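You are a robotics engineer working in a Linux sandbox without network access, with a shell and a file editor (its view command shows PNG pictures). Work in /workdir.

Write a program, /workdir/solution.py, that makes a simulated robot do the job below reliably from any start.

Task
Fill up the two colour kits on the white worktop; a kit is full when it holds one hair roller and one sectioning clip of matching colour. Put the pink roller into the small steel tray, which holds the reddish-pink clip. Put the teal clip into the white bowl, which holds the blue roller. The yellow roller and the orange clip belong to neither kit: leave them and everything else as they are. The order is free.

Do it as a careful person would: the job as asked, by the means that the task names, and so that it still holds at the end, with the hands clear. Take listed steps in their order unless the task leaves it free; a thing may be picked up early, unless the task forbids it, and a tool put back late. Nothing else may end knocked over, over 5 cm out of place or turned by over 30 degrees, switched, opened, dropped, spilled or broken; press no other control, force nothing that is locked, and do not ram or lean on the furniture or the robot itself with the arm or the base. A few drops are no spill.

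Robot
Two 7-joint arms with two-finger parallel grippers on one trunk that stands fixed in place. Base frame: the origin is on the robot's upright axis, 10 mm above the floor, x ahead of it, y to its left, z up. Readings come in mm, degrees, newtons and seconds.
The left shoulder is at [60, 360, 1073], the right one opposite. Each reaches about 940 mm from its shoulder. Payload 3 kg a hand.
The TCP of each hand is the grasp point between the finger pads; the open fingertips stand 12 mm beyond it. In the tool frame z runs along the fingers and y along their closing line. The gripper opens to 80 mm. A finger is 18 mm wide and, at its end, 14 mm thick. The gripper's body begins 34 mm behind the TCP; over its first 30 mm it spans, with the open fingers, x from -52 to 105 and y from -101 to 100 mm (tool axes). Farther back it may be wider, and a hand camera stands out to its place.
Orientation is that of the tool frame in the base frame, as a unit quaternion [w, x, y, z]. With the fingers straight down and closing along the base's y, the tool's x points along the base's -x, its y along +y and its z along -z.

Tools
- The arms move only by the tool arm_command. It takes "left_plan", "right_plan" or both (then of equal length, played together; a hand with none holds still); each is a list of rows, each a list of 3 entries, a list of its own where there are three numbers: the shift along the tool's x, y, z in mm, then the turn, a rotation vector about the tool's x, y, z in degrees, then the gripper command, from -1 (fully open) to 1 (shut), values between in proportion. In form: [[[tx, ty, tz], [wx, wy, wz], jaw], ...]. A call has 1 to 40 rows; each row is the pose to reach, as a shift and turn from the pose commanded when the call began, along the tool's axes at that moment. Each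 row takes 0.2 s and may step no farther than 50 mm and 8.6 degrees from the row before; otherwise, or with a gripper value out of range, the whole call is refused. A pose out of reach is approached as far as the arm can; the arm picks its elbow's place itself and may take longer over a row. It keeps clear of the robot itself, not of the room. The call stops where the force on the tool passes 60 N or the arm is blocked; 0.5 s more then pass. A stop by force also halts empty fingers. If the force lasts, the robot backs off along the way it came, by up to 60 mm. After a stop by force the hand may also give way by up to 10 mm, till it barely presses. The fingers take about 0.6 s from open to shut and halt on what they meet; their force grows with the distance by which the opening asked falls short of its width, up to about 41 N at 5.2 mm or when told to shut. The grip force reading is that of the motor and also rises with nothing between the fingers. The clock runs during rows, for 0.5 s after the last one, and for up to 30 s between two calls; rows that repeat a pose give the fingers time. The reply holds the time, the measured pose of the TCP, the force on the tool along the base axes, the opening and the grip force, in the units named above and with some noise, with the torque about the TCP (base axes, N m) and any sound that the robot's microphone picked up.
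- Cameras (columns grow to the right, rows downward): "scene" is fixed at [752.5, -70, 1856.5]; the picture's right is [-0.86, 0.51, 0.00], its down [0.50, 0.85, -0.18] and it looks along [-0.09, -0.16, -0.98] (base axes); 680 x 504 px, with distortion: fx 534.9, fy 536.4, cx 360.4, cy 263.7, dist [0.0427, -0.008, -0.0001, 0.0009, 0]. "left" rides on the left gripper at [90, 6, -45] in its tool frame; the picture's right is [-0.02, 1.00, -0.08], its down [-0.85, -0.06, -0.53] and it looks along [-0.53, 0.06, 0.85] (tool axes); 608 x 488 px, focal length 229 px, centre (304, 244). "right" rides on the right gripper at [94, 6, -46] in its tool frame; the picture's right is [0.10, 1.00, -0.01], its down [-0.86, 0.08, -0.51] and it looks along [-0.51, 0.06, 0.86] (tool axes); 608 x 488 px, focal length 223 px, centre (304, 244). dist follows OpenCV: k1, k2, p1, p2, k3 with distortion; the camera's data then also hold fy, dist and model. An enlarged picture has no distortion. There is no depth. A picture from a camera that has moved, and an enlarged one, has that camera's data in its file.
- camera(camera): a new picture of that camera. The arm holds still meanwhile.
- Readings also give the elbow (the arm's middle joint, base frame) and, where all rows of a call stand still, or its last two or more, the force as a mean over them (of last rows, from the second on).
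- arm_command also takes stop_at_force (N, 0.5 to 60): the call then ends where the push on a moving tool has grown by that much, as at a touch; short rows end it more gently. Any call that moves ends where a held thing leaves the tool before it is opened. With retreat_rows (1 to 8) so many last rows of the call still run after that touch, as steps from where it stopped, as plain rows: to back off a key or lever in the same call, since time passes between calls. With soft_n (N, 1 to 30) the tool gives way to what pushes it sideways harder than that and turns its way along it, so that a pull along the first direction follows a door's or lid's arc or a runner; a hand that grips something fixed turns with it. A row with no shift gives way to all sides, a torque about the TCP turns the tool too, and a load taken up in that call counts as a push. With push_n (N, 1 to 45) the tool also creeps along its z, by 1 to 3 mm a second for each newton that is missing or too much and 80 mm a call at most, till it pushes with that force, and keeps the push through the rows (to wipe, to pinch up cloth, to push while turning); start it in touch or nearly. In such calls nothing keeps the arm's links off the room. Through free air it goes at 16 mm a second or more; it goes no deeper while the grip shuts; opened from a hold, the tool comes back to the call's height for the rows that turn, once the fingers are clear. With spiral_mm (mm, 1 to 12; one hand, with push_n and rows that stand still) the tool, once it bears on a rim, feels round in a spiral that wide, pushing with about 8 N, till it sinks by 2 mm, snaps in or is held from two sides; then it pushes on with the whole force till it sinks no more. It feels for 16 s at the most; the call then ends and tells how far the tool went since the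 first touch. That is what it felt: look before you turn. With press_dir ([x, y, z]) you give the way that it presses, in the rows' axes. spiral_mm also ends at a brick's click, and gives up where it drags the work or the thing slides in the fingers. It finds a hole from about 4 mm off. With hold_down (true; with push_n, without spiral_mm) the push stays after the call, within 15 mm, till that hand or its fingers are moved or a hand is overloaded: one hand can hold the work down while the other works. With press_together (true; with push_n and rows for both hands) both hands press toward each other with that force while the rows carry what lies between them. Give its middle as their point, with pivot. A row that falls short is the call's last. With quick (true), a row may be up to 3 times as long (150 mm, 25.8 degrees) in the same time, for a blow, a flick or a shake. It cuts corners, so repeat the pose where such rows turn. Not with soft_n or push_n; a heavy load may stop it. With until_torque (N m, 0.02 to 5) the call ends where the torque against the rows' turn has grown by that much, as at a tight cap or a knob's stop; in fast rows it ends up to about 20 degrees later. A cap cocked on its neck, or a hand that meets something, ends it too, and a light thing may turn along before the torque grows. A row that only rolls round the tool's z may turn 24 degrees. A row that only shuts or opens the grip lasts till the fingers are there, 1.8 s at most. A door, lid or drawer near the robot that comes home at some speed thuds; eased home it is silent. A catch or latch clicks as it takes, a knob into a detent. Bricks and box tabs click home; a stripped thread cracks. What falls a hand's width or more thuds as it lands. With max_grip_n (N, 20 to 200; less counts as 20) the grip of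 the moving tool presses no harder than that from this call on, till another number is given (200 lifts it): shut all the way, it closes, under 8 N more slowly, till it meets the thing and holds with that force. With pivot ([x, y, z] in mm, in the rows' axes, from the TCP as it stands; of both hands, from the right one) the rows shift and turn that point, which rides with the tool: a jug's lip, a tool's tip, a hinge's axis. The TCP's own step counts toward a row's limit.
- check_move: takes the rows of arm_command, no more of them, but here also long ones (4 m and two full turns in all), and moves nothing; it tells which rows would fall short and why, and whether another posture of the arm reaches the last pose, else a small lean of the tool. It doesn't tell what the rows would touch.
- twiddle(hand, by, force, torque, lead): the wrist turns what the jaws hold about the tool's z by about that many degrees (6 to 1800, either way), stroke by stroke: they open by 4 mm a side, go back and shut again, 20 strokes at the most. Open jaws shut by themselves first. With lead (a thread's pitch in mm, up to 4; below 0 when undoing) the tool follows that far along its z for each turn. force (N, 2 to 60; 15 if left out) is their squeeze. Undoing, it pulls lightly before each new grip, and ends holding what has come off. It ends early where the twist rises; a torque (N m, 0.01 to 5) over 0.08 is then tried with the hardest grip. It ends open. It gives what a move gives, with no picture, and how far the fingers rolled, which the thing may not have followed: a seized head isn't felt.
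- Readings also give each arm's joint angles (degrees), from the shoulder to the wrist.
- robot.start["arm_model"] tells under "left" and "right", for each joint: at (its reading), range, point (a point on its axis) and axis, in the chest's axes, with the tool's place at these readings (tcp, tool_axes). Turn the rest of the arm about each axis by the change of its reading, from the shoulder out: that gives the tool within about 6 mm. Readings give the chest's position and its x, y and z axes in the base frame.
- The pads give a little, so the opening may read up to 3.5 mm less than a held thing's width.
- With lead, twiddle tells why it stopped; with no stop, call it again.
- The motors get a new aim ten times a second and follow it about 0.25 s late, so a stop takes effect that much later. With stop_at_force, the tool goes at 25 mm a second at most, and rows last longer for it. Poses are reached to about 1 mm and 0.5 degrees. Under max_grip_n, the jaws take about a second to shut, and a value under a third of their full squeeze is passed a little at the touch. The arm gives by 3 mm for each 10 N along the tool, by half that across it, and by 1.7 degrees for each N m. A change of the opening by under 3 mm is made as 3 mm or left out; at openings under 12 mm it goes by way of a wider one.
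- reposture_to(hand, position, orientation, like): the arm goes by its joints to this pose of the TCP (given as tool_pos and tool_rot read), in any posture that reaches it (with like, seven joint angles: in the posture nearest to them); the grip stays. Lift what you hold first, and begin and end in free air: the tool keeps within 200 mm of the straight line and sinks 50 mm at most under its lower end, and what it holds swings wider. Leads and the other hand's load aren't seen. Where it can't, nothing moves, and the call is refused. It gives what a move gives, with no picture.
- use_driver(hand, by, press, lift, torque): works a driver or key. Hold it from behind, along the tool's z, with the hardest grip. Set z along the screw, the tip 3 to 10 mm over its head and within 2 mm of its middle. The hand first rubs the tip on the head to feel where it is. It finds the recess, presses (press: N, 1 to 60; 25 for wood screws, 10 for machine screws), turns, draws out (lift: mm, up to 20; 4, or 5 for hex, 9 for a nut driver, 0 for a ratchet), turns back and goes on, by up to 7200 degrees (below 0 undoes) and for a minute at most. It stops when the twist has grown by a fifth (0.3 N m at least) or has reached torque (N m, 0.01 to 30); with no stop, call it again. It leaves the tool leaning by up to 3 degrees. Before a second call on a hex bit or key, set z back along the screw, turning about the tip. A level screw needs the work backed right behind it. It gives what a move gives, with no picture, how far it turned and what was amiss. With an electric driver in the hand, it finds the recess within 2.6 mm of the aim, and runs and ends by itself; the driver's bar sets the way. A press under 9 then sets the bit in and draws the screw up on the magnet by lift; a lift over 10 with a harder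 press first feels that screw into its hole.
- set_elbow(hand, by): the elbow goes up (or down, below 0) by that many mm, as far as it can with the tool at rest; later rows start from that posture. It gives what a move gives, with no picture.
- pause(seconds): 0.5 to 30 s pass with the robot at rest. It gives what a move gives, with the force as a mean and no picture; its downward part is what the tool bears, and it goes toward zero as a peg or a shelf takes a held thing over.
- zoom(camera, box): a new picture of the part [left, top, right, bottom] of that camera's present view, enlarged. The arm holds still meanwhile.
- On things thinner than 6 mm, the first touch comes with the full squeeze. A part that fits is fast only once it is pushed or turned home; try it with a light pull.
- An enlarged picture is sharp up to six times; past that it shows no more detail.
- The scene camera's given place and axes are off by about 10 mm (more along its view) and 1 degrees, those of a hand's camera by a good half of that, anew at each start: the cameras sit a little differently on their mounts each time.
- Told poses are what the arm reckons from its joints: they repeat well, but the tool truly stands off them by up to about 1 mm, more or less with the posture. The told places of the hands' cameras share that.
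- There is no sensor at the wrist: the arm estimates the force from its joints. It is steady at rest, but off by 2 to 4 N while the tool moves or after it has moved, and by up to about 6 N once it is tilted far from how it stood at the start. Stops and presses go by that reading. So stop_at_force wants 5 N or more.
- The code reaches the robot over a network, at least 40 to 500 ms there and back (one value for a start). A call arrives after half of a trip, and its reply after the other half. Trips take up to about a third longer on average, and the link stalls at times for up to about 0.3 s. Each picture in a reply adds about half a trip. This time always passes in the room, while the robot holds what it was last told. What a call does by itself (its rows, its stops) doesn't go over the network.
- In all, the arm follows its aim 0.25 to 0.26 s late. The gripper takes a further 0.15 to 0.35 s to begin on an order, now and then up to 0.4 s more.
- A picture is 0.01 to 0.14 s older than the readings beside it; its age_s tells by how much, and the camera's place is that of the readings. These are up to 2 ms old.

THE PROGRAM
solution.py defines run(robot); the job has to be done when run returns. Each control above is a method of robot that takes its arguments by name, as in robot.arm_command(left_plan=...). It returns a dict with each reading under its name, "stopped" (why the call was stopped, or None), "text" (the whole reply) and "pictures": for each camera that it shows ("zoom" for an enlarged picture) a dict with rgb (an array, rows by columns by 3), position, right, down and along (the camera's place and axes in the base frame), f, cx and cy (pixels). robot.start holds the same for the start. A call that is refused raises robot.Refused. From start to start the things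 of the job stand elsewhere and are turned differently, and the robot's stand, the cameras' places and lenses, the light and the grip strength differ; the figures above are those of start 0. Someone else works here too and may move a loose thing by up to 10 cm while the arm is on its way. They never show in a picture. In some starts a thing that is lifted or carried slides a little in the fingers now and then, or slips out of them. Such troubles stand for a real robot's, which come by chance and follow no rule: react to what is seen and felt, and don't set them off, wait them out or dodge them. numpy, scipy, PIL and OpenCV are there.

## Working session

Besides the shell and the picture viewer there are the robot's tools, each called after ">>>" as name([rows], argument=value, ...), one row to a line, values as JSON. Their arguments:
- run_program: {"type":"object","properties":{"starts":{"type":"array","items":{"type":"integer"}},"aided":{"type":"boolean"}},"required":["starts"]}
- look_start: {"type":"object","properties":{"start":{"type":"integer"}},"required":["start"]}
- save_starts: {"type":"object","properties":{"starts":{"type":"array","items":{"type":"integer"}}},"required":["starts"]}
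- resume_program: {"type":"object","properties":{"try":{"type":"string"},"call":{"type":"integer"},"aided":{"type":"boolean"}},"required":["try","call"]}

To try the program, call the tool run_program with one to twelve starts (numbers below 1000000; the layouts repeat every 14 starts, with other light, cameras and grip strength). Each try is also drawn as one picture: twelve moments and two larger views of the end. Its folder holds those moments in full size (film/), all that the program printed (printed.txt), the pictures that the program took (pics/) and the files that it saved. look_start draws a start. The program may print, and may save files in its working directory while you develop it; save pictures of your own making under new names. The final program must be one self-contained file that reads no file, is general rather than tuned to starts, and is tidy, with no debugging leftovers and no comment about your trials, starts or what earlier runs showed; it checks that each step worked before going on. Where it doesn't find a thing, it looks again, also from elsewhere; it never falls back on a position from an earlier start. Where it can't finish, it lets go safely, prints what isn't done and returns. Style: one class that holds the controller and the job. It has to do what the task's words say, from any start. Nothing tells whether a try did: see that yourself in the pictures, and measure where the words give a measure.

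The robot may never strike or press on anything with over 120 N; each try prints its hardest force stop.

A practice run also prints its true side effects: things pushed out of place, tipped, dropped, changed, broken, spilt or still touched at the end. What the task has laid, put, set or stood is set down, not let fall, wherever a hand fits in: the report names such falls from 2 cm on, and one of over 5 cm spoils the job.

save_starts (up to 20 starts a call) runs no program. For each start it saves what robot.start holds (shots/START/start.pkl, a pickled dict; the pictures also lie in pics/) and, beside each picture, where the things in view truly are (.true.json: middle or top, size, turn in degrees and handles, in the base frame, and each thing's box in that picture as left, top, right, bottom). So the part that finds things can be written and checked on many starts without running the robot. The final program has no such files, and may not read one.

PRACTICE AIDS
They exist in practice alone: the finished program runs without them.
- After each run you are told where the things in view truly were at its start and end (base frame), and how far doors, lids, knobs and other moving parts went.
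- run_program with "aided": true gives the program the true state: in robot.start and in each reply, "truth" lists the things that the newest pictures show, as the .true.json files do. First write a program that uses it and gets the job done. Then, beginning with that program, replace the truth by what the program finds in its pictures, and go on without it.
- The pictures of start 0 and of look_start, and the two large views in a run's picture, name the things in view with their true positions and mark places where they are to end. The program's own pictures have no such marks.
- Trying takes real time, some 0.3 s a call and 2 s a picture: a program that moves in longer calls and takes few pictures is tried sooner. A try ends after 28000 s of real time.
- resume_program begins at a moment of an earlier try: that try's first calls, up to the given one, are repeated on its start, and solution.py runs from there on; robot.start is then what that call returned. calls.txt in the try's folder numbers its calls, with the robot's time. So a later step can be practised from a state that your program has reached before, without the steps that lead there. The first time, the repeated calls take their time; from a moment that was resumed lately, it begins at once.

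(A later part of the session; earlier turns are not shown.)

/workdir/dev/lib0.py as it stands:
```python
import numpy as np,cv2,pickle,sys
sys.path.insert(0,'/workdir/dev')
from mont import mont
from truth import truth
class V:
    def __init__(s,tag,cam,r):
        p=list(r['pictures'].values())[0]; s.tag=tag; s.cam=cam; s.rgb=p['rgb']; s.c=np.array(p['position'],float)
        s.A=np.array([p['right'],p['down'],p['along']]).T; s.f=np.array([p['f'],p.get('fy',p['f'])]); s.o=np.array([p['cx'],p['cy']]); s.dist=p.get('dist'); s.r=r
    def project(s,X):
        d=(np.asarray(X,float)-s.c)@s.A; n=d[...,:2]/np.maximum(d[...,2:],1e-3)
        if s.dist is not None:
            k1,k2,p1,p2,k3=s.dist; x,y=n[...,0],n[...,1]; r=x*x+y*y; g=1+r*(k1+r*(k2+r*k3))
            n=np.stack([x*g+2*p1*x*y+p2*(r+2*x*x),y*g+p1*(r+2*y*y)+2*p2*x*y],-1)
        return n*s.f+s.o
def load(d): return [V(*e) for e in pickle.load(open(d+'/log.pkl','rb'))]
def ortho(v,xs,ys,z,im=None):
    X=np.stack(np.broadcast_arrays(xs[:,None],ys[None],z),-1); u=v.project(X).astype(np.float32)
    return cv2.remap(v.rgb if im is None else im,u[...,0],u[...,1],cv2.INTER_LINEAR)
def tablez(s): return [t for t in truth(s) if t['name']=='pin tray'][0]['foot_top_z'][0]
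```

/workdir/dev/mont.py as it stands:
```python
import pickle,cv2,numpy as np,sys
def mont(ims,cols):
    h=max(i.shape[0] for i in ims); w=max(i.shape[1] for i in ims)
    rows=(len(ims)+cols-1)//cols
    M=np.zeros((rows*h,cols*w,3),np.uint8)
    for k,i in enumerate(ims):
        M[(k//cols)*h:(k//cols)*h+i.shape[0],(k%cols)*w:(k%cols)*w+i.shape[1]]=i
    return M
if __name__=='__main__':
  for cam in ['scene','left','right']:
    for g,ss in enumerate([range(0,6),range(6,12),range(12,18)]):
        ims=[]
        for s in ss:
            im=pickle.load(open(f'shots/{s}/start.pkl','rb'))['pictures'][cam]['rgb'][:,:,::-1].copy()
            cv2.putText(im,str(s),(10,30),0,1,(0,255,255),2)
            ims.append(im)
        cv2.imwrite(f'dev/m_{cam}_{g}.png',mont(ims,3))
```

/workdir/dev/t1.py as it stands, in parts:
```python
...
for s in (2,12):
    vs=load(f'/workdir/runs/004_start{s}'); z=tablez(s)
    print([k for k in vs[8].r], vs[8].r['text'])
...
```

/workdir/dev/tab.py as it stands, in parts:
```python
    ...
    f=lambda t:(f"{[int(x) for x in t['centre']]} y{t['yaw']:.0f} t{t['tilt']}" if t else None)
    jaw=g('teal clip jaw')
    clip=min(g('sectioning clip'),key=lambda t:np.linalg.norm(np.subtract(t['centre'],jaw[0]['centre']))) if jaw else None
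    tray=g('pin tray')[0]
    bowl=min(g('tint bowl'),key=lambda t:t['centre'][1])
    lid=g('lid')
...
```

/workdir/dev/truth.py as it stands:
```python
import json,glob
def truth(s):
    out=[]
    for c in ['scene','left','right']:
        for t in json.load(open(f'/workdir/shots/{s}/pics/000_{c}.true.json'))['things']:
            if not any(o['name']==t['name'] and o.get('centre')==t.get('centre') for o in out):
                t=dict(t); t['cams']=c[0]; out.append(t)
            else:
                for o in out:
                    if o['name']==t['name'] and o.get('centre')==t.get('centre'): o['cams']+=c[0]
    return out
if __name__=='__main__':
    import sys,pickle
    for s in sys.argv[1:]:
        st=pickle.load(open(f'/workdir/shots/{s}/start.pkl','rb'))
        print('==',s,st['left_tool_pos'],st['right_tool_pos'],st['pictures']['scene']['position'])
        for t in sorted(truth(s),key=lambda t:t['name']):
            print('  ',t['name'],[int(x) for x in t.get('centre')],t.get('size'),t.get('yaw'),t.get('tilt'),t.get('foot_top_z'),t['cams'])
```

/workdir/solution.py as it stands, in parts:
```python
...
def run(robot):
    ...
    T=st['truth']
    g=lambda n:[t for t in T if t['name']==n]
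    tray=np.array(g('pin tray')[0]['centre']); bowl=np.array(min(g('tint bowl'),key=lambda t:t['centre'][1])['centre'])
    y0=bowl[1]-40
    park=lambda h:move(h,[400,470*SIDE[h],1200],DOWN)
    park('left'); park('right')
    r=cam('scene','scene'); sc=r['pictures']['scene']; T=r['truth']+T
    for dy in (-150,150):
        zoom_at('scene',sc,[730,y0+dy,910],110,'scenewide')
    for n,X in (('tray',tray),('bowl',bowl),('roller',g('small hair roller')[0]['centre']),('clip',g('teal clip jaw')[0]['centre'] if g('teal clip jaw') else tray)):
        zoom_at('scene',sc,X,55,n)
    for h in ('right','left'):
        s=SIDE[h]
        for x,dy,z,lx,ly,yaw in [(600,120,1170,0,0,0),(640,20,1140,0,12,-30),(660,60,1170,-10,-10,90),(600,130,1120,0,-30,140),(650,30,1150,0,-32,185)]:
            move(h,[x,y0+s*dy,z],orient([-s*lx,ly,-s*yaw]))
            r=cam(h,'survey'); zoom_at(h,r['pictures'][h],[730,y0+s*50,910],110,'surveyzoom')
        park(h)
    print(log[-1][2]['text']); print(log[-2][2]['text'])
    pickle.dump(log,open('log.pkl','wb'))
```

View /workdir/dev/a.png

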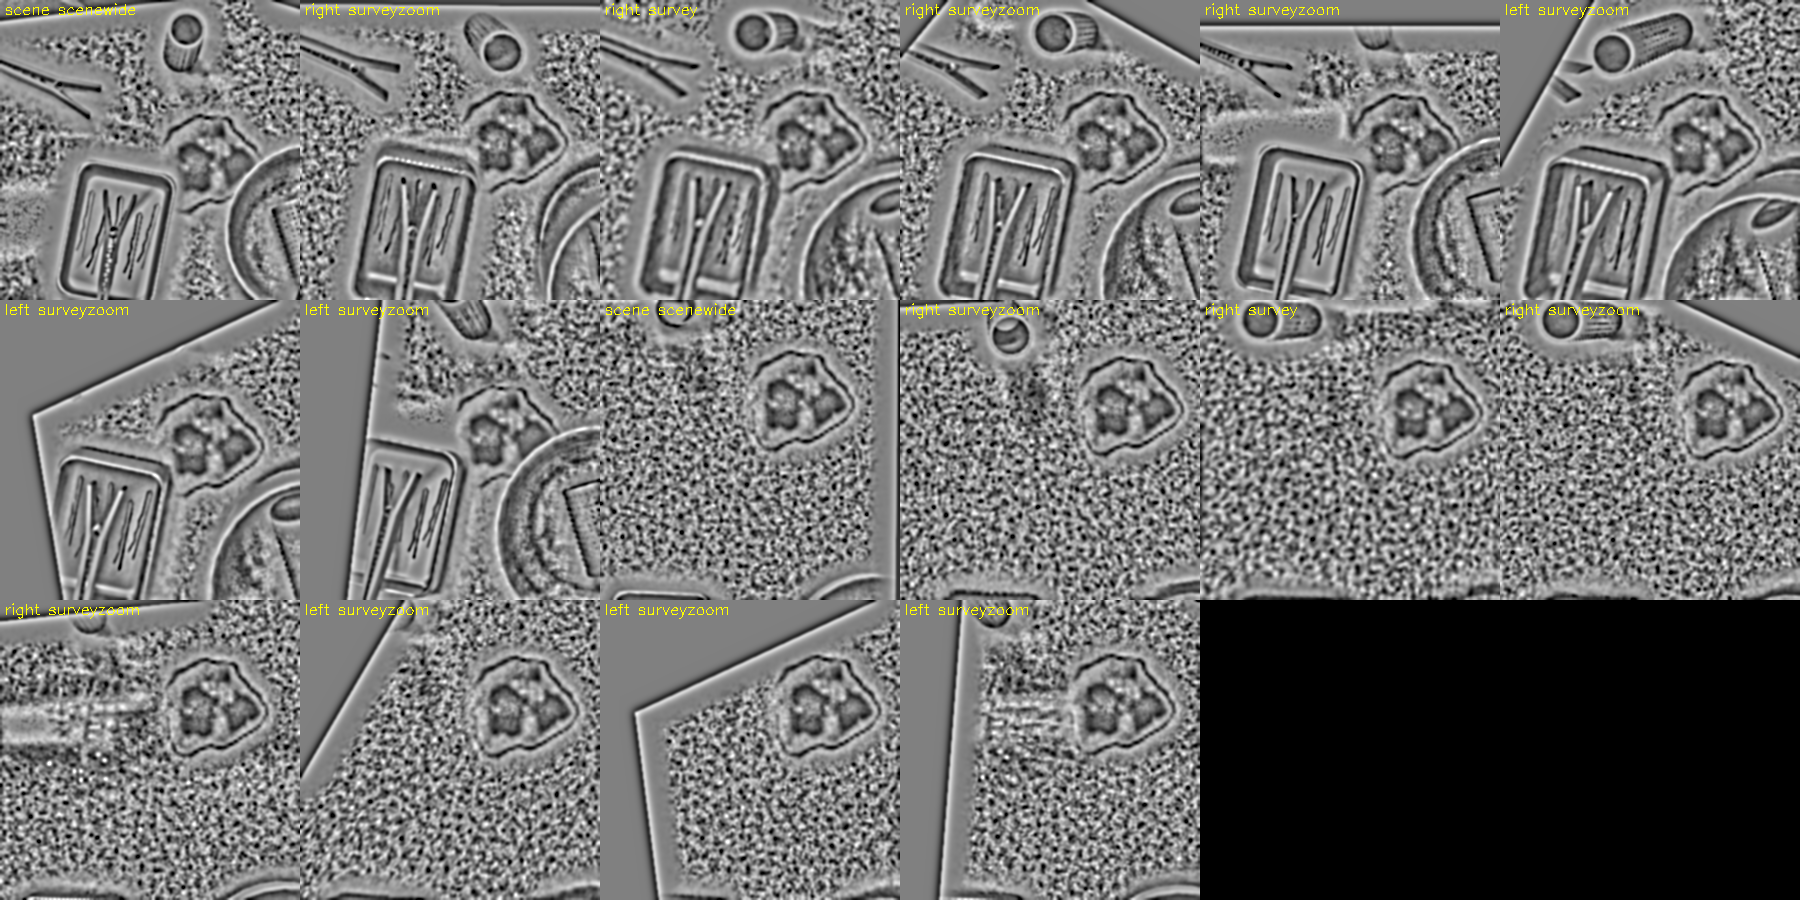

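```bash
cd /workdir/dev; cat > t2.py <<'E'
from lib0 import *
import time,copy,itertools
from scipy.optimize import least_squares
from scipy.spatial.transform import Rotation as Rot
def corrected(v,d):
    w=copy.copy(v); w.c=v.c+v.A@d[:3]; w.A=v.A@Rot.from_rotvec(d[3:6],degrees=True).as_matrix(); return w
def texture(v,xs,ys,z):
    g=np.log(cv2.GaussianBlur(v.rgb.astype(np.float32).mean(2),(0,0),.6)+5)
    o=ortho(v,xs,ys,z,g); ok=ortho(v,xs,ys,z,np.ones_like(g))>.99
    d=cv2.GaussianBlur(o,(0,0),1.0)-cv2.GaussianBlur(o,(0,0),3.5)
    d=d/np.sqrt(cv2.GaussianBlur(d*d,(0,0),5)+.002**2)
    return d,cv2.erode(ok.astype(np.uint8),np.ones((15,15),np.uint8))>0
def match(ws,z,y0,search):
    xs=np.arange(500,1050.);ys=np.arange(y0-400,y0+400.)
    T=[texture(w,xs,ys,z) for w in ws]; out=[]; h=22
    for a,b in itertools.combinations(range(len(ws)),2):
        if np.linalg.norm(ws[a].c-ws[b].c)<1: continue
        both=T[a][1]&T[b][1]; m=[]
        for i in range(h+search,len(xs)-h-search,44):
            for j in range(h+search,len(ys)-h-search,44):
                if not both[i-h:i+h,j-h:j+h].all(): continue
                c=cv2.matchTemplate(T[b][0][i-h-search:i+h+search,j-h-search:j+h+search],T[a][0][i-h:i+h,j-h:j+h],cv2.TM_CCOEFF_NORMED)
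                p,q=np.unravel_index(c.argmax(),c.shape)
                if c[p,q]<.4 or not(0<p<2*search and 0<q<2*search): continue
                r=c.copy(); r[max(p-3,0):p+4,max(q-3,0):q+4]=-1
                if r.max()>.6*c[p,q]: continue
                dp=(c[p+1,q]-c[p-1,q])/2/(2*c[p,q]-c[p+1,q]-c[p-1,q]); dq=(c[p,q+1]-c[p,q-1])/2/(2*c[p,q]-c[p,q+1]-c[p,q-1])
                A=np.array([xs[i],ys[j],z]);B=A+[p+dp-search,q+dq-search,0]
                m.append([a,b,*((A-ws[a].c)@ws[a].A),*((B-ws[b].c)@ws[b].A),c[p,q]])
        out+=m
    return np.array(out)
def calib(vs,y0,usef=False):
    cams=['scene','right','left']; x=np.zeros(22); x[18]=910
    sig=np.array([10,10,15,1,1,1]+[5,5,5,.6,.6,.6]*2+[50]+[.01 if usef else 1e-6]*3)
    ci=[cams.index(v.cam) for v in vs]
    for search,fs in ((45,3),(6,.5)):
        ws=[corrected(v,x[6*c:6*c+6]) for v,c in zip(vs,ci)]
        M=match(ws,x[18],y0,search); a=M[:,0].astype(int);b=M[:,1].astype(int)
        def res(x):
            ws=[corrected(v,x[6*c:6*c+6]) for v,c in zip(vs,ci)]; C=np.array([w.c for w in ws]);A=np.array([w.A*[1,1,1+x[19+c]] for w,c in zip(ws,ci)])
            def hit(i,r):
                d=np.einsum('nij,nj->ni',A[i],r); return (C[i]+d*((x[18]-C[i,2])/d[:,2])[:,None])[:,:2]
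            x0=np.zeros(22);x0[18]=910
            return np.r_[(hit(a,M[:,2:5])-hit(b,M[:,5:8])).ravel(),(x-x0)/sig]
        x=least_squares(res,x,loss='soft_l1',f_scale=fs,x_scale=sig).x
        x=least_squares(res,x,loss='cauchy',f_scale=.7,x_scale=sig).x
        r=np.linalg.norm(res(x)[:-22].reshape(-1,2),axis=1)
    print('  n',len(M),'inl',(r<1.5).sum(),'med',np.median(r).round(2),'ncc',np.median(M[:,8]).round(2),'perview',np.bincount(np.r_[a,b],minlength=len(vs)))
    return x
if __name__=='__main__':
  np.set_printoptions(precision=2,suppress=True,linewidth=200)
  for s in (2,3,9,11,12,13):
    al=load(f'/workdir/runs/004_start{s}'); z=tablez(s); y0=min(t['centre'][1] for t in truth(s) if t['name']=='tint bowl')-40
    for tags,uf in ((('scenewide','survey'),0),(('scenewide','surveyzoom'),0),(('scenewide','survey'),1)):
        t=time.time(); x=calib([v for v in al if v.tag in tags],y0,uf); print(s,tags[1],'dz %.2f'%(x[18]-z),x[:18],x[19:]*100,'%.1fs'%(time.time()-t))
        if tags[1]=='survey' and not uf: np.save(f'cal{s}.npy',x)
E
python3 t2.py
```

```text
  n 2179 inl 2114 med 0.47 ncc 0.57 perview [ 89 113 379 313 455 381 498 349 482 431 391 477]
2 survey dz 0.87 [ -7.1   -7.59 -10.18   0.55  -0.03   0.08   0.28   3.14   3.52   0.15  -0.43  -0.37   1.35  -3.94   8.43  -0.22  -0.42  -0.69] [-0.  0.  0.] 4.4s
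  n 598 inl 577 med 0.34 ncc 0.69 perview [ 54  47 144  79 131  90 103 135 124 119  63 107]
2 surveyzoom dz 0.71 [ -6.43  -7.23 -10.44   0.57  -0.07   0.05  -0.37   3.16   3.45   0.22  -0.39  -0.44   0.73  -4.23   8.66  -0.19  -0.39  -0.75] [-0.  0. -0.] 2.0s
  n 2188 inl 2125 med 0.47 ncc 0.58 perview [ 88 114 380 304 456 380 495 359 482 439 398 481]
2 survey dz 0.60 [-5.97 -6.97 -9.12  0.59 -0.09  0.1   0.31  2.7   1.9   0.09 -0.43 -0.37  1.31 -4.22  7.79 -0.25 -0.41 -0.69] [-0.16  0.54  0.28] 4.6s
  n 1788 inl 1737 med 0.49 ncc 0.51 perview [194  87 314 309 389 347 432 225 368 266 250 395]
3 survey dz 0.07 [  2.48   0.97 -22.83  -0.37   0.09  -0.47   5.92  -2.04  -2.15   0.34   0.21  -0.28  -8.05   3.44   1.22   0.11  -0.01  -0.29] [-0.  0. -0.] 5.0s
  n 813 inl 806 med 0.31 ncc 0.63 perview [128  66 209 160 178 122 147 155 128 139  71 123]
3 surveyzoom dz -0.49 [  1.1   -2.   -21.56  -0.56   0.15  -0.49   5.24  -2.78  -1.42   0.34   0.26  -0.26  -8.68   2.34   2.08   0.02   0.01  -0.3 ] [-0. -0.  0.] 2.3s
  n 1805 inl 1760 med 0.49 ncc 0.51 perview [194  92 323 317 396 348 426 228 370 269 251 396]
3 survey dz -0.07 [  2.52   0.64 -17.87  -0.39   0.08  -0.47   6.    -2.31  -3.2    0.3    0.2   -0.28  -8.04   3.41   1.28   0.11  -0.01  -0.29] [-0.5   0.36  0.04] 5.0s
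  n 2503 inl 2454 med 0.43 ncc 0.61 perview [184 136 503 433 505 435 575 382 449 440 435 529]
9 survey dz 0.13 [  1.91   1.4  -26.33  -0.04  -0.13   0.74   6.53  -3.07  -2.62   0.26   0.68  -0.08   4.38   0.83   6.6    0.45   0.72  -0.05] [-0.  0. -0.] 4.7s
  n 550 inl 538 med 0.25 ncc 0.72 perview [ 97  42 151 101 134 106  89 113  83  69  50  65]
9 surveyzoom dz 0.35 [  0.1    4.63 -26.     0.15  -0.03   0.7    5.77  -2.95  -2.75   0.33   0.73  -0.09   3.81   0.51   6.67   0.46   0.76  -0.07] [-0. -0. -0.] 2.0s
  n 2506 inl 2449 med 0.44 ncc 0.61 perview [188 137 508 429 507 436 574 384 445 435 443 526]
9 survey dz 0.20 [  1.68   1.02 -23.9   -0.06  -0.12   0.74   6.55  -3.09  -2.93   0.25   0.68  -0.07   4.46   0.97   7.47   0.48   0.71  -0.04] [-0.26  0.07 -0.28] 4.7s
  n 2490 inl 2289 med 0.71 ncc 0.63 perview [234  87 549 496 493 427 526 419 414 467 369 499]
11 survey dz -0.09 [ -2.09  -7.12 -22.29   0.88   0.32  -0.52  -2.85   5.71   3.64   0.41   0.07  -0.15   1.    -3.66  10.24  -0.53  -0.01  -0.02] [-0. -0.  0.] 4.3s
  n 507 inl 493 med 0.52 ncc 0.67 perview [ 83  47 143  95 117  51  80 110  97  81  58  52]
11 surveyzoom dz -0.38 [ -4.32  -6.18 -21.99   0.93   0.45  -0.55  -3.14   4.91   4.35   0.35   0.07  -0.16   0.84  -4.02  10.99  -0.5   -0.06   0.01] [-0. -0.  0.] 1.9s
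  n 2518 inl 2308 med 0.7 ncc 0.62 perview [233  89 549 502 493 438 533 427 419 469 371 513]
11 survey dz -0.09 [ -2.15  -7.66 -21.82   0.85   0.33  -0.52  -2.86   5.69   3.54   0.41   0.07  -0.16   0.96  -3.77   9.82  -0.55   0.    -0.03] [-0.08  0.02  0.11] 4.3s
  n 2508 inl 2475 med 0.41 ncc 0.57 perview [266 180 552 509 501 440 543 392 475 370 342 446]
12 survey dz 0.43 [ 5.71 -7.93 10.07  0.6   0.1   0.95 -3.66  1.98 -3.09  0.28 -0.46  0.8  -3.46  0.02  5.53  0.06  0.26  0.02] [-0.  0.  0.] 4.7s
  n 1318 inl 1315 med 0.26 ncc 0.71 perview [200  96 276 223 257 223 246 249 217 223 213 213]
12 surveyzoom dz 0.29 [ 4.12 -5.64  9.8   0.74  0.18  0.9  -4.2   1.4  -3.05  0.26 -0.43  0.8  -3.61 -0.74  5.73  0.01  0.22  0.01] [-0.  0.  0.] 2.3s
  n 2575 inl 2546 med 0.4 ncc 0.57 perview [269 183 572 529 533 460 551 393 484 378 349 449]
12 survey dz 0.32 [ 7.53 -8.32 11.72  0.58 -0.    0.98 -3.66  1.64 -4.54  0.23 -0.45  0.8  -3.57 -0.31  4.13  0.01  0.28  0.02] [-0.19  0.48  0.48] 4.7s
  n 2591 inl 2425 med 0.55 ncc 0.65 perview [284 183 574 559 571 448 568 398 436 416 319 426]
13 survey dz -0.01 [ 12.18   5.92 -23.92   0.91   0.32   0.18   2.51  -3.57  -3.89  -0.58  -0.21  -0.13  -3.04  -1.49  -6.21  -0.12  -0.35  -0.05] [-0. -0.  0.] 4.5s
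  n 654 inl 633 med 0.44 ncc 0.72 perview [113  80 162 126 118 119 107 119 102 104  67  91]
13 surveyzoom dz 0.49 [ 11.27   3.26 -23.19   0.77   0.38   0.11   1.75  -3.56  -3.92  -0.54  -0.15  -0.21  -2.49  -2.69  -5.49  -0.25  -0.47  -0.22] [-0. -0. -0.] 1.9s
  n 2488 inl 2337 med 0.57 ncc 0.65 perview [223 149 569 551 560 445 560 385 419 396 314 405]
13 survey dz 0.05 [14.11  2.82 -1.53  0.75  0.22  0.18  2.48 -3.28 -2.51 -0.54 -0.21 -0.14 -3.08 -1.57 -6.74 -0.14 -0.34 -0.06] [-2.17 -0.42  0.14] 4.6s
```

```bash
cd /workdir/dev; sed -i "s/s.o=np.array(\[p\['cx'\],p\['cy'\]\])/s.o=np.array([p['cx'],p['cy']])-.5/" lib0.py; cat > t3.py <<'E'
from t2 import *
import os
def calviews(s,run='004'):
    al=load(f'/workdir/runs/{run}_start{s}'); y0=min(t['centre'][1] for t in truth(s) if t['name']=='tint bowl')-40
    f=f'calb{s}.npy'
    if not os.path.exists(f): np.save(f,calib([v for v in al if v.tag in('scenewide','survey')],y0))
    x=np.load(f); cams=['scene','right','left']
    return [corrected(v,x[6*cams.index(v.cam):]) for v in al],x[18],y0
def sweep(vs,z0,y0):
    st=1.5; xs=np.arange(480,1120,st);ys=np.arange(y0-450,y0+450,st)
    G=[]
    for v in vs:
        g=np.log(cv2.GaussianBlur(v.rgb.astype(np.float32).mean(2),(0,0),.7)+12)
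        if v.cam!='scene':
            m=np.zeros(g.shape,np.uint8)
            cv2.fillPoly(m,[np.array([(0,488),(0,400),(140,290),(240,290),(240,425),(368,425),(368,290),(468,290),(608,400),(608,488)])],1); g[m>0]=np.nan
        g[[0,-1]]=np.nan; g[:,[0,-1]]=np.nan
        G.append(g)
    hs=np.arange(0,190,3.); S=[]
    for h in hs:
        a=np.zeros((len(xs),len(ys)),np.float32);b=a.copy();n=a.copy()
        for v,g in zip(vs,G):
            K=np.array([[v.f[0],0,v.o[0]],[0,v.f[1],v.o[1]],[0,0,1]])
            H=K@v.A.T@np.array([[0,st,xs[0]-v.c[0]],[st,0,ys[0]-v.c[1]],[0,0,z0+h-v.c[2]]])
            o=cv2.warpPerspective(g,H,(len(ys),len(xs)),flags=cv2.INTER_LINEAR|cv2.WARP_INVERSE_MAP,borderMode=cv2.BORDER_REPLICATE)
            gx=cv2.Sobel(o,-1,1,0)/8;gy=cv2.Sobel(o,-1,0,1)/8
            bl=lambda i:cv2.GaussianBlur(i,(3,3),0)
            e=bl(gx*gx+gy*gy)+.008**2; ok=np.isfinite(e)
            a+=np.where(ok,bl(gx*gx-gy*gy)/e,0); b+=np.where(ok,bl(2*gx*gy)/e,0); n+=ok
        S.append(np.hypot(cv2.GaussianBlur(a,(0,0),1),cv2.GaussianBlur(b,(0,0),1))/(n+2))
    S=np.array(S); return S,hs,xs,ys
if __name__=='__main__':
  ims=[]
  for s in (3,12,11):
    al,z,y0=calviews(s); t=time.time()
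    S,hs,xs,ys=sweep([v for v in al if v.tag in('scenewide','survey')],z,y0); print(time.time()-t)
    best=S.max(0); H=hs[S.argmax(0)]
    col=cv2.applyColorMap((H/190*255).astype(np.uint8),cv2.COLORMAP_TURBO); col[best<.42]=255
    ims+= [np.dstack([np.clip(best*350,0,255).astype(np.uint8)]*3),col]
  cv2.imwrite('a.png',mont(ims[::2]+ims[1::2],3))
E
python3 t3.py
```

```text
  n 1795 inl 1744 med 0.47 ncc 0.51 perview [192  85 318 316 396 342 434 225 367 267 252 396]
1.9799344539642334
  n 2514 inl 2488 med 0.37 ncc 0.57 perview [268 180 557 509 506 443 541 394 476 367 343 444]
2.151533603668213
  n 2489 inl 2322 med 0.67 ncc 0.63 perview [232  86 549 490 494 428 525 419 415 469 372 499]
2.058755397796631
```

View /workdir/dev/a.png

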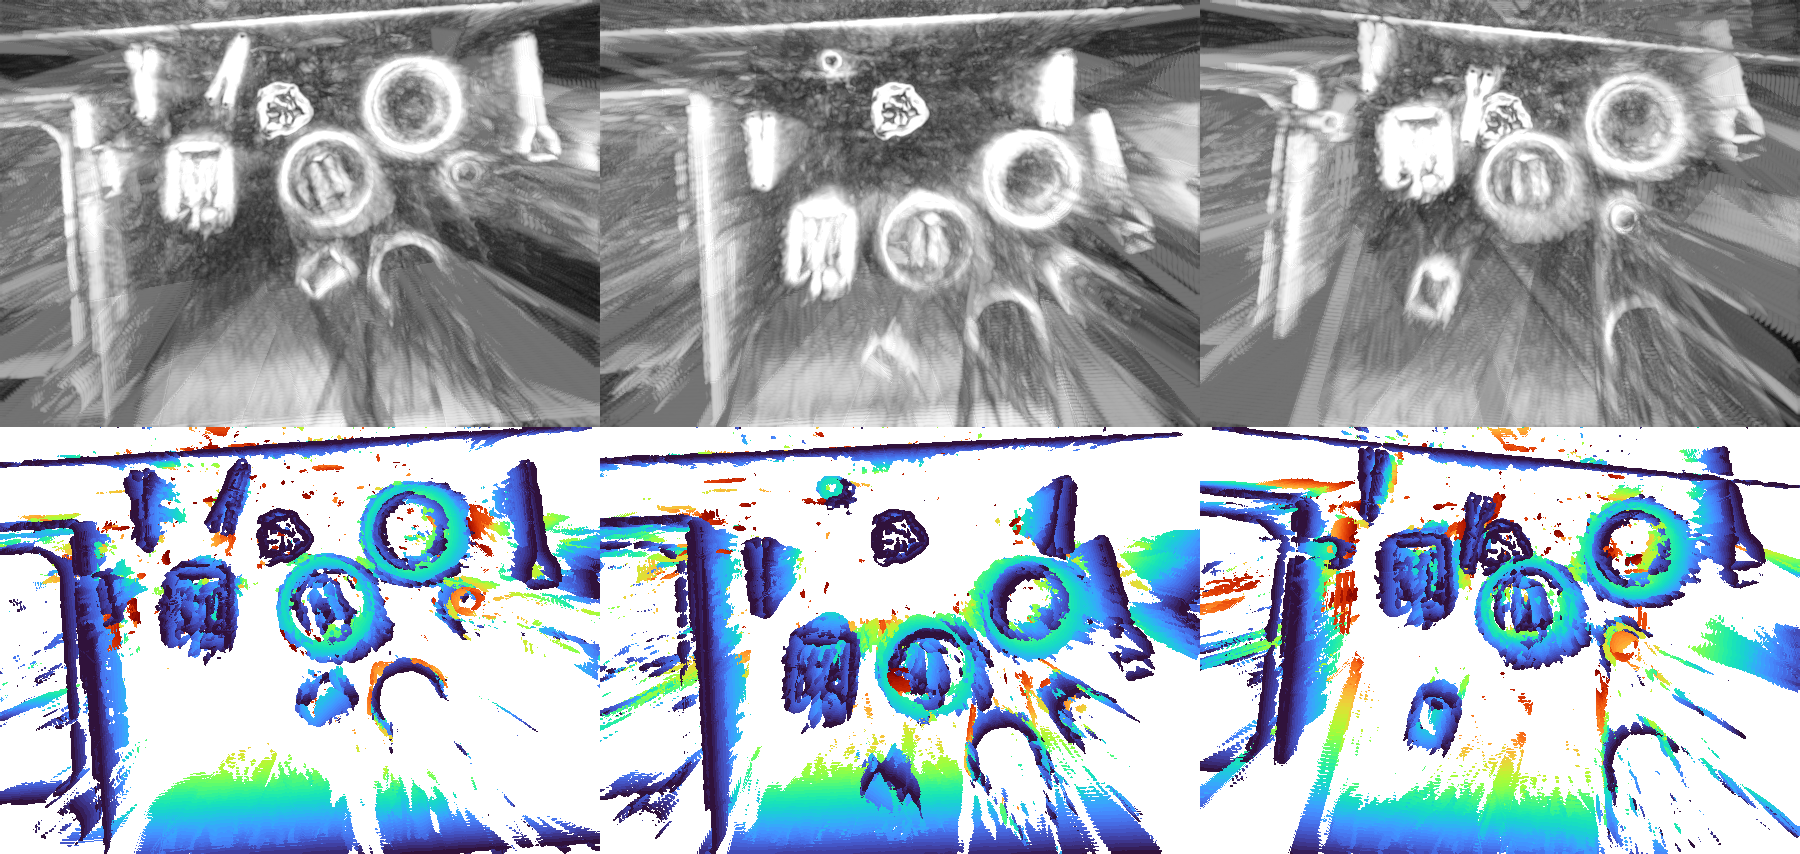

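```bash
cd /workdir/dev; cat > t4.py <<'E'
from t3 import *
def local(v,c,yaw,z,hx,hy,k,grid=10):
    a=np.radians(yaw); ex=np.array([np.cos(a),np.sin(a),0]);ey=np.array([-np.sin(a),np.cos(a),0])
    xs=np.arange(-hx*k,hx*k+1)/k; ys=-np.arange(-hy*k,hy*k+1)/k
    X=np.array([c[0],c[1],z])+xs[None,:,None]*ex+ys[:,None,None]*ey; u=v.project(X).astype(np.float32)
    o=cv2.remap(v.rgb,u[...,0],u[...,1],cv2.INTER_CUBIC)[:,:,::-1].copy()
    for i in range(-(hx//grid),hx//grid+1):
        for j in range(-(hy//grid),hy//grid+1):
            cv2.circle(o,(int((hx+i*grid)*k),int((hy+j*grid)*k)),3 if i==0 or j==0 else 1,(0,0,255),-1)
    return o
if __name__=='__main__':
  ims=[]
  for s in (3,9):
    al,z,y0=calviews(s); T=truth(s); g=lambda n:[t for t in T if t['name']==n]
    jaw=g('teal clip jaw')[0]; clip=min(g('sectioning clip'),key=lambda t:np.linalg.norm(np.subtract(t['centre'],jaw['centre'])))
    c=(np.array(jaw['centre'])+clip['centre'])/2; print(jaw,clip,al[0].c)
    ims.append(local([v for v in al if v.tag=='clip'][0],c,clip['yaw'],z+13,62,22,7))
  top=np.hstack(ims); ims=[]
  for s in (3,9,12):
    al,z,y0=calviews(s); T=truth(s); g=lambda n:[t for t in T if t['name']==n]; t=g('pin tray')[0]
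    ims.append(local([v for v in al if v.tag=='tray'][0],t['centre'],t['yaw'],z+20,72,50,4))
  cv2.imwrite('a.png',mont([top,np.hstack(ims)],1))
  import collections
  d=collections.defaultdict(set)
  for s in range(20):
    for t in truth(s):
        if 'size' in t: d[t['name']].add(tuple(t['size']))
  print(dict(d))
E
python3 t4.py
```

```text
{'name': 'teal clip jaw', 'centre': [582.0, -34.0, 916.0], 'moves': 'turns', 'axis': [0.0, -0.01, 1.0], 'pivot': [603.0, -36.0, 910.0], 'now': -0.0, 'shut_open': [0.0, 32.0], 'box': [338, 240, 376, 293], 'cams': 'slr'} {'name': 'sectioning clip', 'centre': [585.0, -23.0, 916.0], 'size': [107.0, 14.0, 13.0], 'yaw': -20.0, 'tilt': 1, 'foot_top_z': [910.0, 923.0], 'box': [345, 241, 378, 300], 'cams': 'slr'} [ 864.65829051   -8.96855199 1884.80989776]
  n 2518 inl 2470 med 0.4 ncc 0.61 perview [185 136 513 432 508 435 570 389 455 444 438 531]
{'name': 'teal clip jaw', 'centre': [634.0, 24.0, 916.0], 'moves': 'turns', 'axis': [0.01, 0.01, 1.0], 'pivot': [615.0, 34.0, 909.0], 'now': -0.0, 'shut_open': [0.0, 32.0], 'box': [398, 215, 417, 284], 'cams': 'slr'} {'name': 'sectioning clip', 'centre': [627.0, 15.0, 916.0], 'size': [107.0, 14.0, 13.0], 'yaw': 137.0, 'tilt': 1, 'foot_top_z': [909.0, 922.0], 'box': [395, 214, 412, 284], 'cams': 'slr'} [ 653.89834958  -73.13403329 1868.84514568]
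{'small hair roller': {(63.0, 27.0, 27.0)}, 'pin tray': {(110.0, 80.0, 20.0)}, 'sectioning clip': {(107.0, 14.0, 13.0)}, 'tint bowl': {(136.0, 133.0, 60.0)}, 'lid': {(35.0, 35.0, 18.0)}, 'medium hair roller': {(63.0, 35.0, 35.0)}, 'developer bottle': {(60.0, 60.0, 158.0)}, 'hair grip': {(52.0, 5.0, 2.0), (48.0, 5.0, 2.0), (47.0, 5.0, 2.0), (51.0, 5.0, 2.0), (50.0, 5.0, 2.0), (55.0, 6.0, 2.0), (54.0, 6.0, 2.0)}, 'tint brush': {(210.0, 42.0, 5.0)}, 'measuring jug': {(173.0, 120.0, 145.0)}, 'kitchen scale': {(170.0, 220.0, 18.0)}, 'large hair roller': {(63.0, 43.0, 43.0)}}
```

View /workdir/dev/a.png

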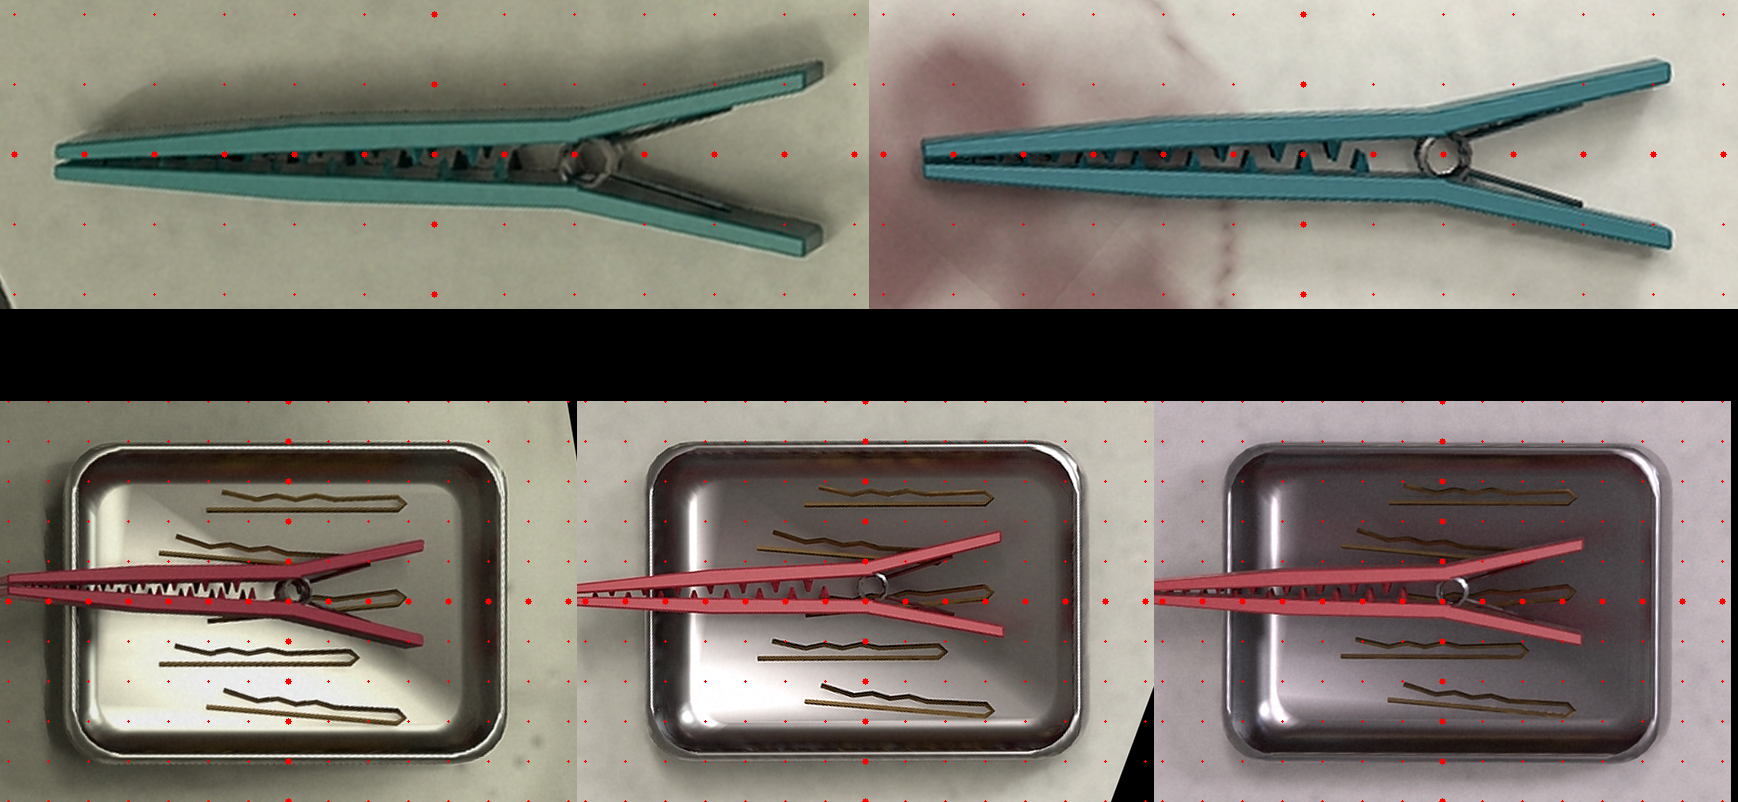

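```bash
cd /workdir/dev; cat > t5.py <<'E'
from t3 import *
def towards(v,X,half,k):
    d=np.asarray(X,float)-v.c; D=np.linalg.norm(d); z=d/D; x=np.cross(z,[0,0,1]); x/=np.linalg.norm(x); y=np.cross(z,x)
    w=copy.copy(v); w.A=np.c_[x,y,z]; w.f=np.array([D*k]*2); w.o=np.array([half*k]*2); w.dist=None
    K=lambda v:np.array([[v.f[0],0,v.o[0]],[0,v.f[1],v.o[1]],[0,0,1]])
    H=K(w)@w.A.T@v.A@np.linalg.inv(K(v)); w.rgb=cv2.warpPerspective(v.rgb,H,(int(2*half*k),)*2,flags=cv2.INTER_CUBIC); return w
if __name__=='__main__':
  al,z,y0=calviews(3); T=truth(3); g=lambda n:[t for t in T if t['name']==n]; ims=[]
  for c,half,k,rings,idx in ((max(g('tint bowl'),key=lambda t:t['centre'][1])['centre'],80,3,[(0,45),(10,52),(20,57),(30,61),(40,64),(60,67)],(7,11)),([888,237,982],120,2,[(0,52),(145,60)],(8,0))):
    for i in idx:
        w=towards(al[i],c,half,k); o=w.rgb[:,:,::-1].copy()
        for h,r in rings:
            a=np.linspace(0,6.28,72)
            for u in w.project(np.c_[c[0]+r*np.cos(a),c[1]+r*np.sin(a),0*a+z+h]): cv2.circle(o,(round(u[0]),round(u[1])),1,(0,0,255),-1)
        ims.append(o)
  cv2.imwrite('a.png',mont(ims,4))
  for s in range(20):
    st=pickle.load(open(f'../shots/{s}/start.pkl','rb'))['pictures']; print(s,st['scene']['f'],st['scene']['dist'][:2],st['scene']['model'],st['left']['f'],st['right']['f'],'dist' in st['left'],st['left']['rgb'].shape[:2],end=' | ')
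E
python3 t5.py; pip list 2>/dev/null | tr -s ' ' | tr '\n' ','
```

```text
0 534.9 [ 0.0427 -0.008 ] radial 228.9 223.4 False (488, 608) | 1 558.1 [ 0.0819 -0.0091] radial 222.4 223.0 False (488, 608) | 2 660.5 [ 0.0896 -0.0342] radial 204.7 236.9 False (488, 608) | 3 599.2 [ 0.0759 -0.0151] radial 223.1 208.1 False (488, 608) | 4 658.9 [ 0.0404 -0.0147] radial 207.5 244.2 False (488, 608) | 5 564.6 [ 0.0618 -0.0058] radial 242.0 222.0 False (488, 608) | 6 690.8 [0.055  0.0084] radial 224.1 211.8 False (488, 608) | 7 697.7 [ 0.0535 -0.0256] radial 227.0 252.8 False (488, 608) | 8 572.8 [ 0.0346 -0.0114] radial 244.1 252.9 False (488, 608) | 9 625.3 [ 0.0447 -0.0019] radial 235.5 238.2 False (488, 608) | 10 704.6 [ 0.031  -0.0107] radial 230.9 203.4 False (488, 608) | 11 683.9 [ 0.1    -0.0441] radial 242.9 252.7 False (488, 608) | 12 663.0 [ 0.0787 -0.0067] radial 213.5 218.6 False (488, 608) | 13 690.8 [0.0631 0.0039] radial 254.5 249.4 False (488, 608) | 14 570.8 [ 0.0869 -0.0027] radial 218.5 224.0 False (488, 608) | 15 670.4 [ 0.0945 -0.0127] radial 203.2 243.0 False (488, 608) | 16 593.1 [ 0.0491 -0.0055] radial 213.0 236.1 False (488, 608) | 17 607.0 [ 0.0974 -0.0511] radial 233.0 223.9 False (488, 608) | 18 690.8 [ 0.0714 -0.0151] radial 233.4 253.8 False (488, 608) | 19 672.4 [ 0.0774 -0.0246] radial 245.4 222.9 False (488, 608) | 
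```

View /workdir/dev/a.png

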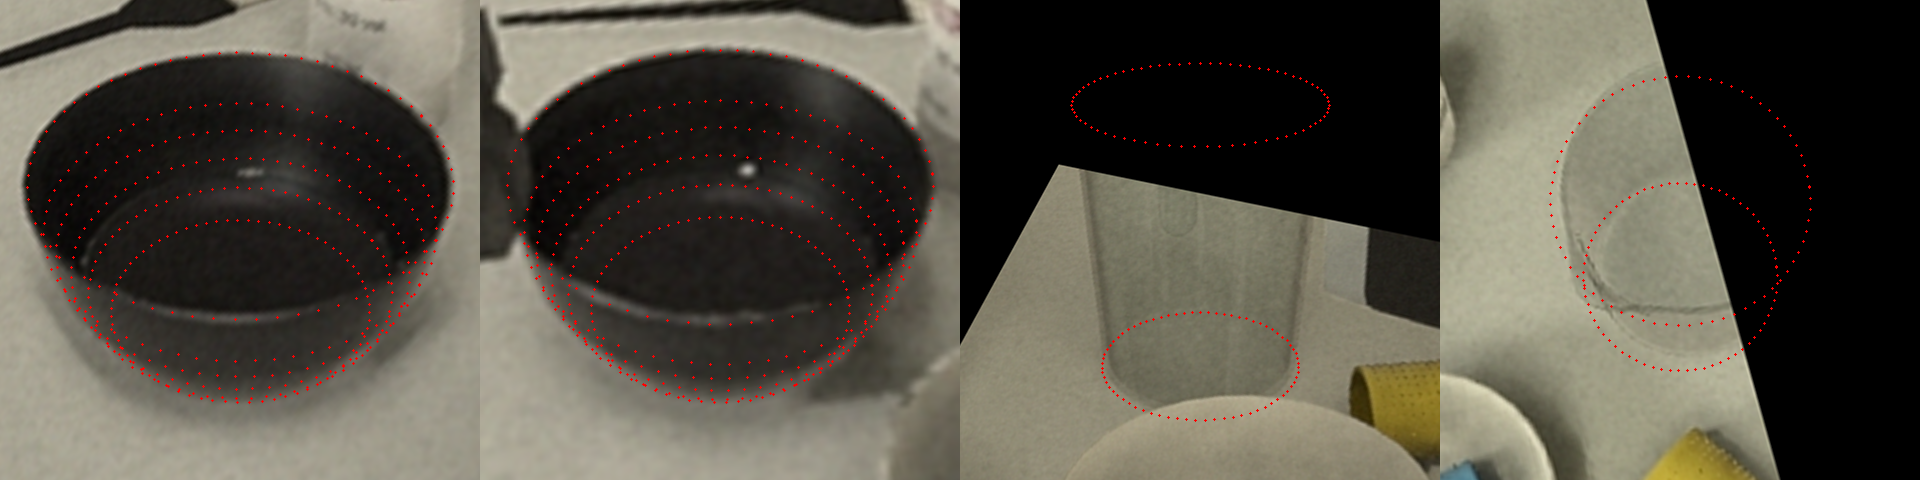

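>>> save_starts(starts=[20,21,22,23,24,25,26,27,28,29,30,31,32,33,34,35,36,37,38,39])

```text
shots/20: start.pkl, pics/000_scene.true.json, pics/000_right.true.json, pics/000_left.true.json
shots/21: start.pkl, pics/000_scene.true.json, pics/000_right.true.json, pics/000_left.true.json
shots/22: start.pkl, pics/000_scene.true.json, pics/000_right.true.json, pics/000_left.true.json
shots/23: start.pkl, pics/000_scene.true.json, pics/000_right.true.json, pics/000_left.true.json
shots/24: start.pkl, pics/000_scene.true.json, pics/000_right.true.json, pics/000_left.true.json
shots/25: start.pkl, pics/000_scene.true.json, pics/000_right.true.json, pics/000_left.true.json
shots/26: start.pkl, pics/000_scene.true.json, pics/000_right.true.json, pics/000_left.true.json
shots/27: start.pkl, pics/000_scene.true.json, pics/000_right.true.json, pics/000_left.true.json
shots/28: start.pkl, pics/000_scene.true.json, pics/000_right.true.json, pics/000_left.true.json
shots/29: start.pkl, pics/000_scene.true.json, pics/000_right.true.json, pics/000_left.true.json
shots/30: start.pkl, pics/000_scene.true.json, pics/000_right.true.json, pics/000_left.true.json
shots/31: start.pkl, pics/000_scene.true.json, pics/000_right.true.json, pics/000_left.true.json
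shots/32: start.pkl, pics/000_scene.true.json, pics/000_right.true.json, pics/000_left.true.json
shots/33: start.pkl, pics/000_scene.true.json, pics/000_right.true.json, pics/000_left.true.json
shots/34: start.pkl, pics/000_scene.true.json, pics/000_right.true.json, pics/000_left.true.json
shots/35: start.pkl, pics/000_scene.true.json, pics/000_right.true.json, pics/000_left.true.json
shots/36: start.pkl, pics/000_scene.true.json, pics/000_right.true.json, pics/000_left.true.json
shots/37: start.pkl, pics/000_scene.true.json, pics/000_right.true.json, pics/000_left.true.json
shots/38: start.pkl, pics/000_scene.true.json, pics/000_right.true.json, pics/000_left.true.json
shots/39: start.pkl, pics/000_scene.true.json, pics/000_right.true.json, pics/000_left.true.json
```

```bash
cd /workdir/dev; cat > things.py <<'E'
from lib0 import *
def alltruth(s):
    """merged truth of the layout"""
    T=[]
    for k in [s]+[k for k in range(s%14,40,14) if k!=s]:
        try: tt=truth(k)
        except FileNotFoundError: continue
        for t in tt:
            if not any(o['name']==t['name'] and np.linalg.norm(np.subtract(o['centre'],t['centre']))<9 for o in T): T.append(t)
    g=lambda n:[t for t in T if t['name']==n]; out={}
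    for n,k in (('small hair roller','pink roller'),('medium hair roller','blue roller'),('large hair roller','yellow roller'),('lid','lid'),('pin tray','tray'),('measuring jug','jug')):
        if g(n): out[k]=g(n)[0]
    b=sorted(g('tint bowl'),key=lambda t:t['centre'][1]); out['white bowl']=b[0]; out['black bowl']=b[-1]
    cl=g('sectioning clip')
    for c in ('pink','orange','teal'):
        j=g(c+' clip jaw')
        t=min(cl,key=lambda t:np.linalg.norm(np.subtract(t['centre'],j[0]['centre']))) if j else (max(cl,key=lambda t:t['tilt']) if c=='pink' and len(cl)==3 else cl[0] if c=='teal' else None)
        if t is None: continue
        cl=[x for x in cl if x is not t]; a=np.radians(t['yaw']); t=dict(t); t['centre']=list(np.array(t['centre'])+5.8*np.array([np.sin(a),-np.cos(a),0])); out[c+' clip']=t
    return out
E
cat > t6.py <<'E'
from things import *
import collections
D=collections.defaultdict(list); W=[]
for s in range(40):
    st=pickle.load(open(f'../shots/{s}/start.pkl','rb')); T=alltruth(s)
    for c,p in st['pictures'].items():
        v=V('',c,{'pictures':{c:p}}); im=cv2.GaussianBlur(v.rgb,(0,0),.6).astype(np.float32)
        mx=im.max(2);sat=1-im.min(2)/(mx+1); m=(mx>np.percentile(mx,50))&(mx<245)&(sat<.3)
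        w=np.median(im[m]/im[m].mean(1,keepdims=True),0); W.append(w)
        hsv=cv2.cvtColor(im/w/255,cv2.COLOR_RGB2HSV)
        for n,t in T.items():
            if n in('tray','jug','white bowl','black bowl'): continue
            u=v.project(np.array(t['centre'])); r=int(v.f[0]*40/np.linalg.norm(v.c-t['centre']))
            if not(r<u[0]<im.shape[1]-r and r<u[1]<(im.shape[0]-r if c=='scene' else 310)): continue
            q=hsv[int(u[1])-r:int(u[1])+r,int(u[0])-r:int(u[0])+r].reshape(-1,3)
            h0={'pink':345,'lid':335,'teal':185,'blue':205,'orange':25,'yellow':52}[n.split()[0]]
            dh=(q[:,0]-h0+180)%360-180; k=(q[:,1]>.25)&(q[:,2]>.12)&(abs(dh)<30)
            if k.sum()>15: D[n].append([h0+np.median(dh[k]),np.median(q[k,1]),np.median(q[k,2])])
np.set_printoptions(precision=2,suppress=True,linewidth=200)
for n,d in D.items():
    d=np.array(d); print(n,len(d),*[np.percentile(d[:,i],[0,5,50,95,100]) for i in range(3)])
print(np.min(W,0),np.max(W,0))
E
python3 t6.py
```

```text
pink roller 111 [328.65 331.56 340.35 348.64 364.91] [0.28 0.29 0.34 0.4  0.43] [0.19 0.28 0.43 0.7  0.75]
blue roller 100 [200.02 201.23 206.28 209.62 210.32] [0.35 0.38 0.43 0.49 0.51] [0.38 0.44 0.55 0.7  0.77]
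pink clip 83 [339.63 341.59 348.63 355.87 356.9 ] [0.29 0.33 0.49 0.6  0.66] [0.22 0.27 0.42 0.59 0.65]
orange clip 114 [18.04 20.77 26.57 30.54 32.74] [0.29 0.35 0.52 0.71 0.75] [0.26 0.31 0.5  0.7  0.76]
teal clip 112 [178.25 180.55 187.45 193.74 195.96] [0.26 0.29 0.4  0.54 0.58] [0.23 0.25 0.38 0.51 0.6 ]
lid 33 [328.8  329.63 335.4  343.33 349.85] [0.46 0.49 0.53 0.58 0.6 ] [0.29 0.31 0.39 0.45 0.5 ]
yellow roller 6 [46.25 46.58 49.78 53.8  54.25] [0.45 0.46 0.55 0.62 0.62] [0.47 0.5  0.66 0.74 0.75]
[0.92 0.94 0.83] [1.17 1.09 1.07]
```

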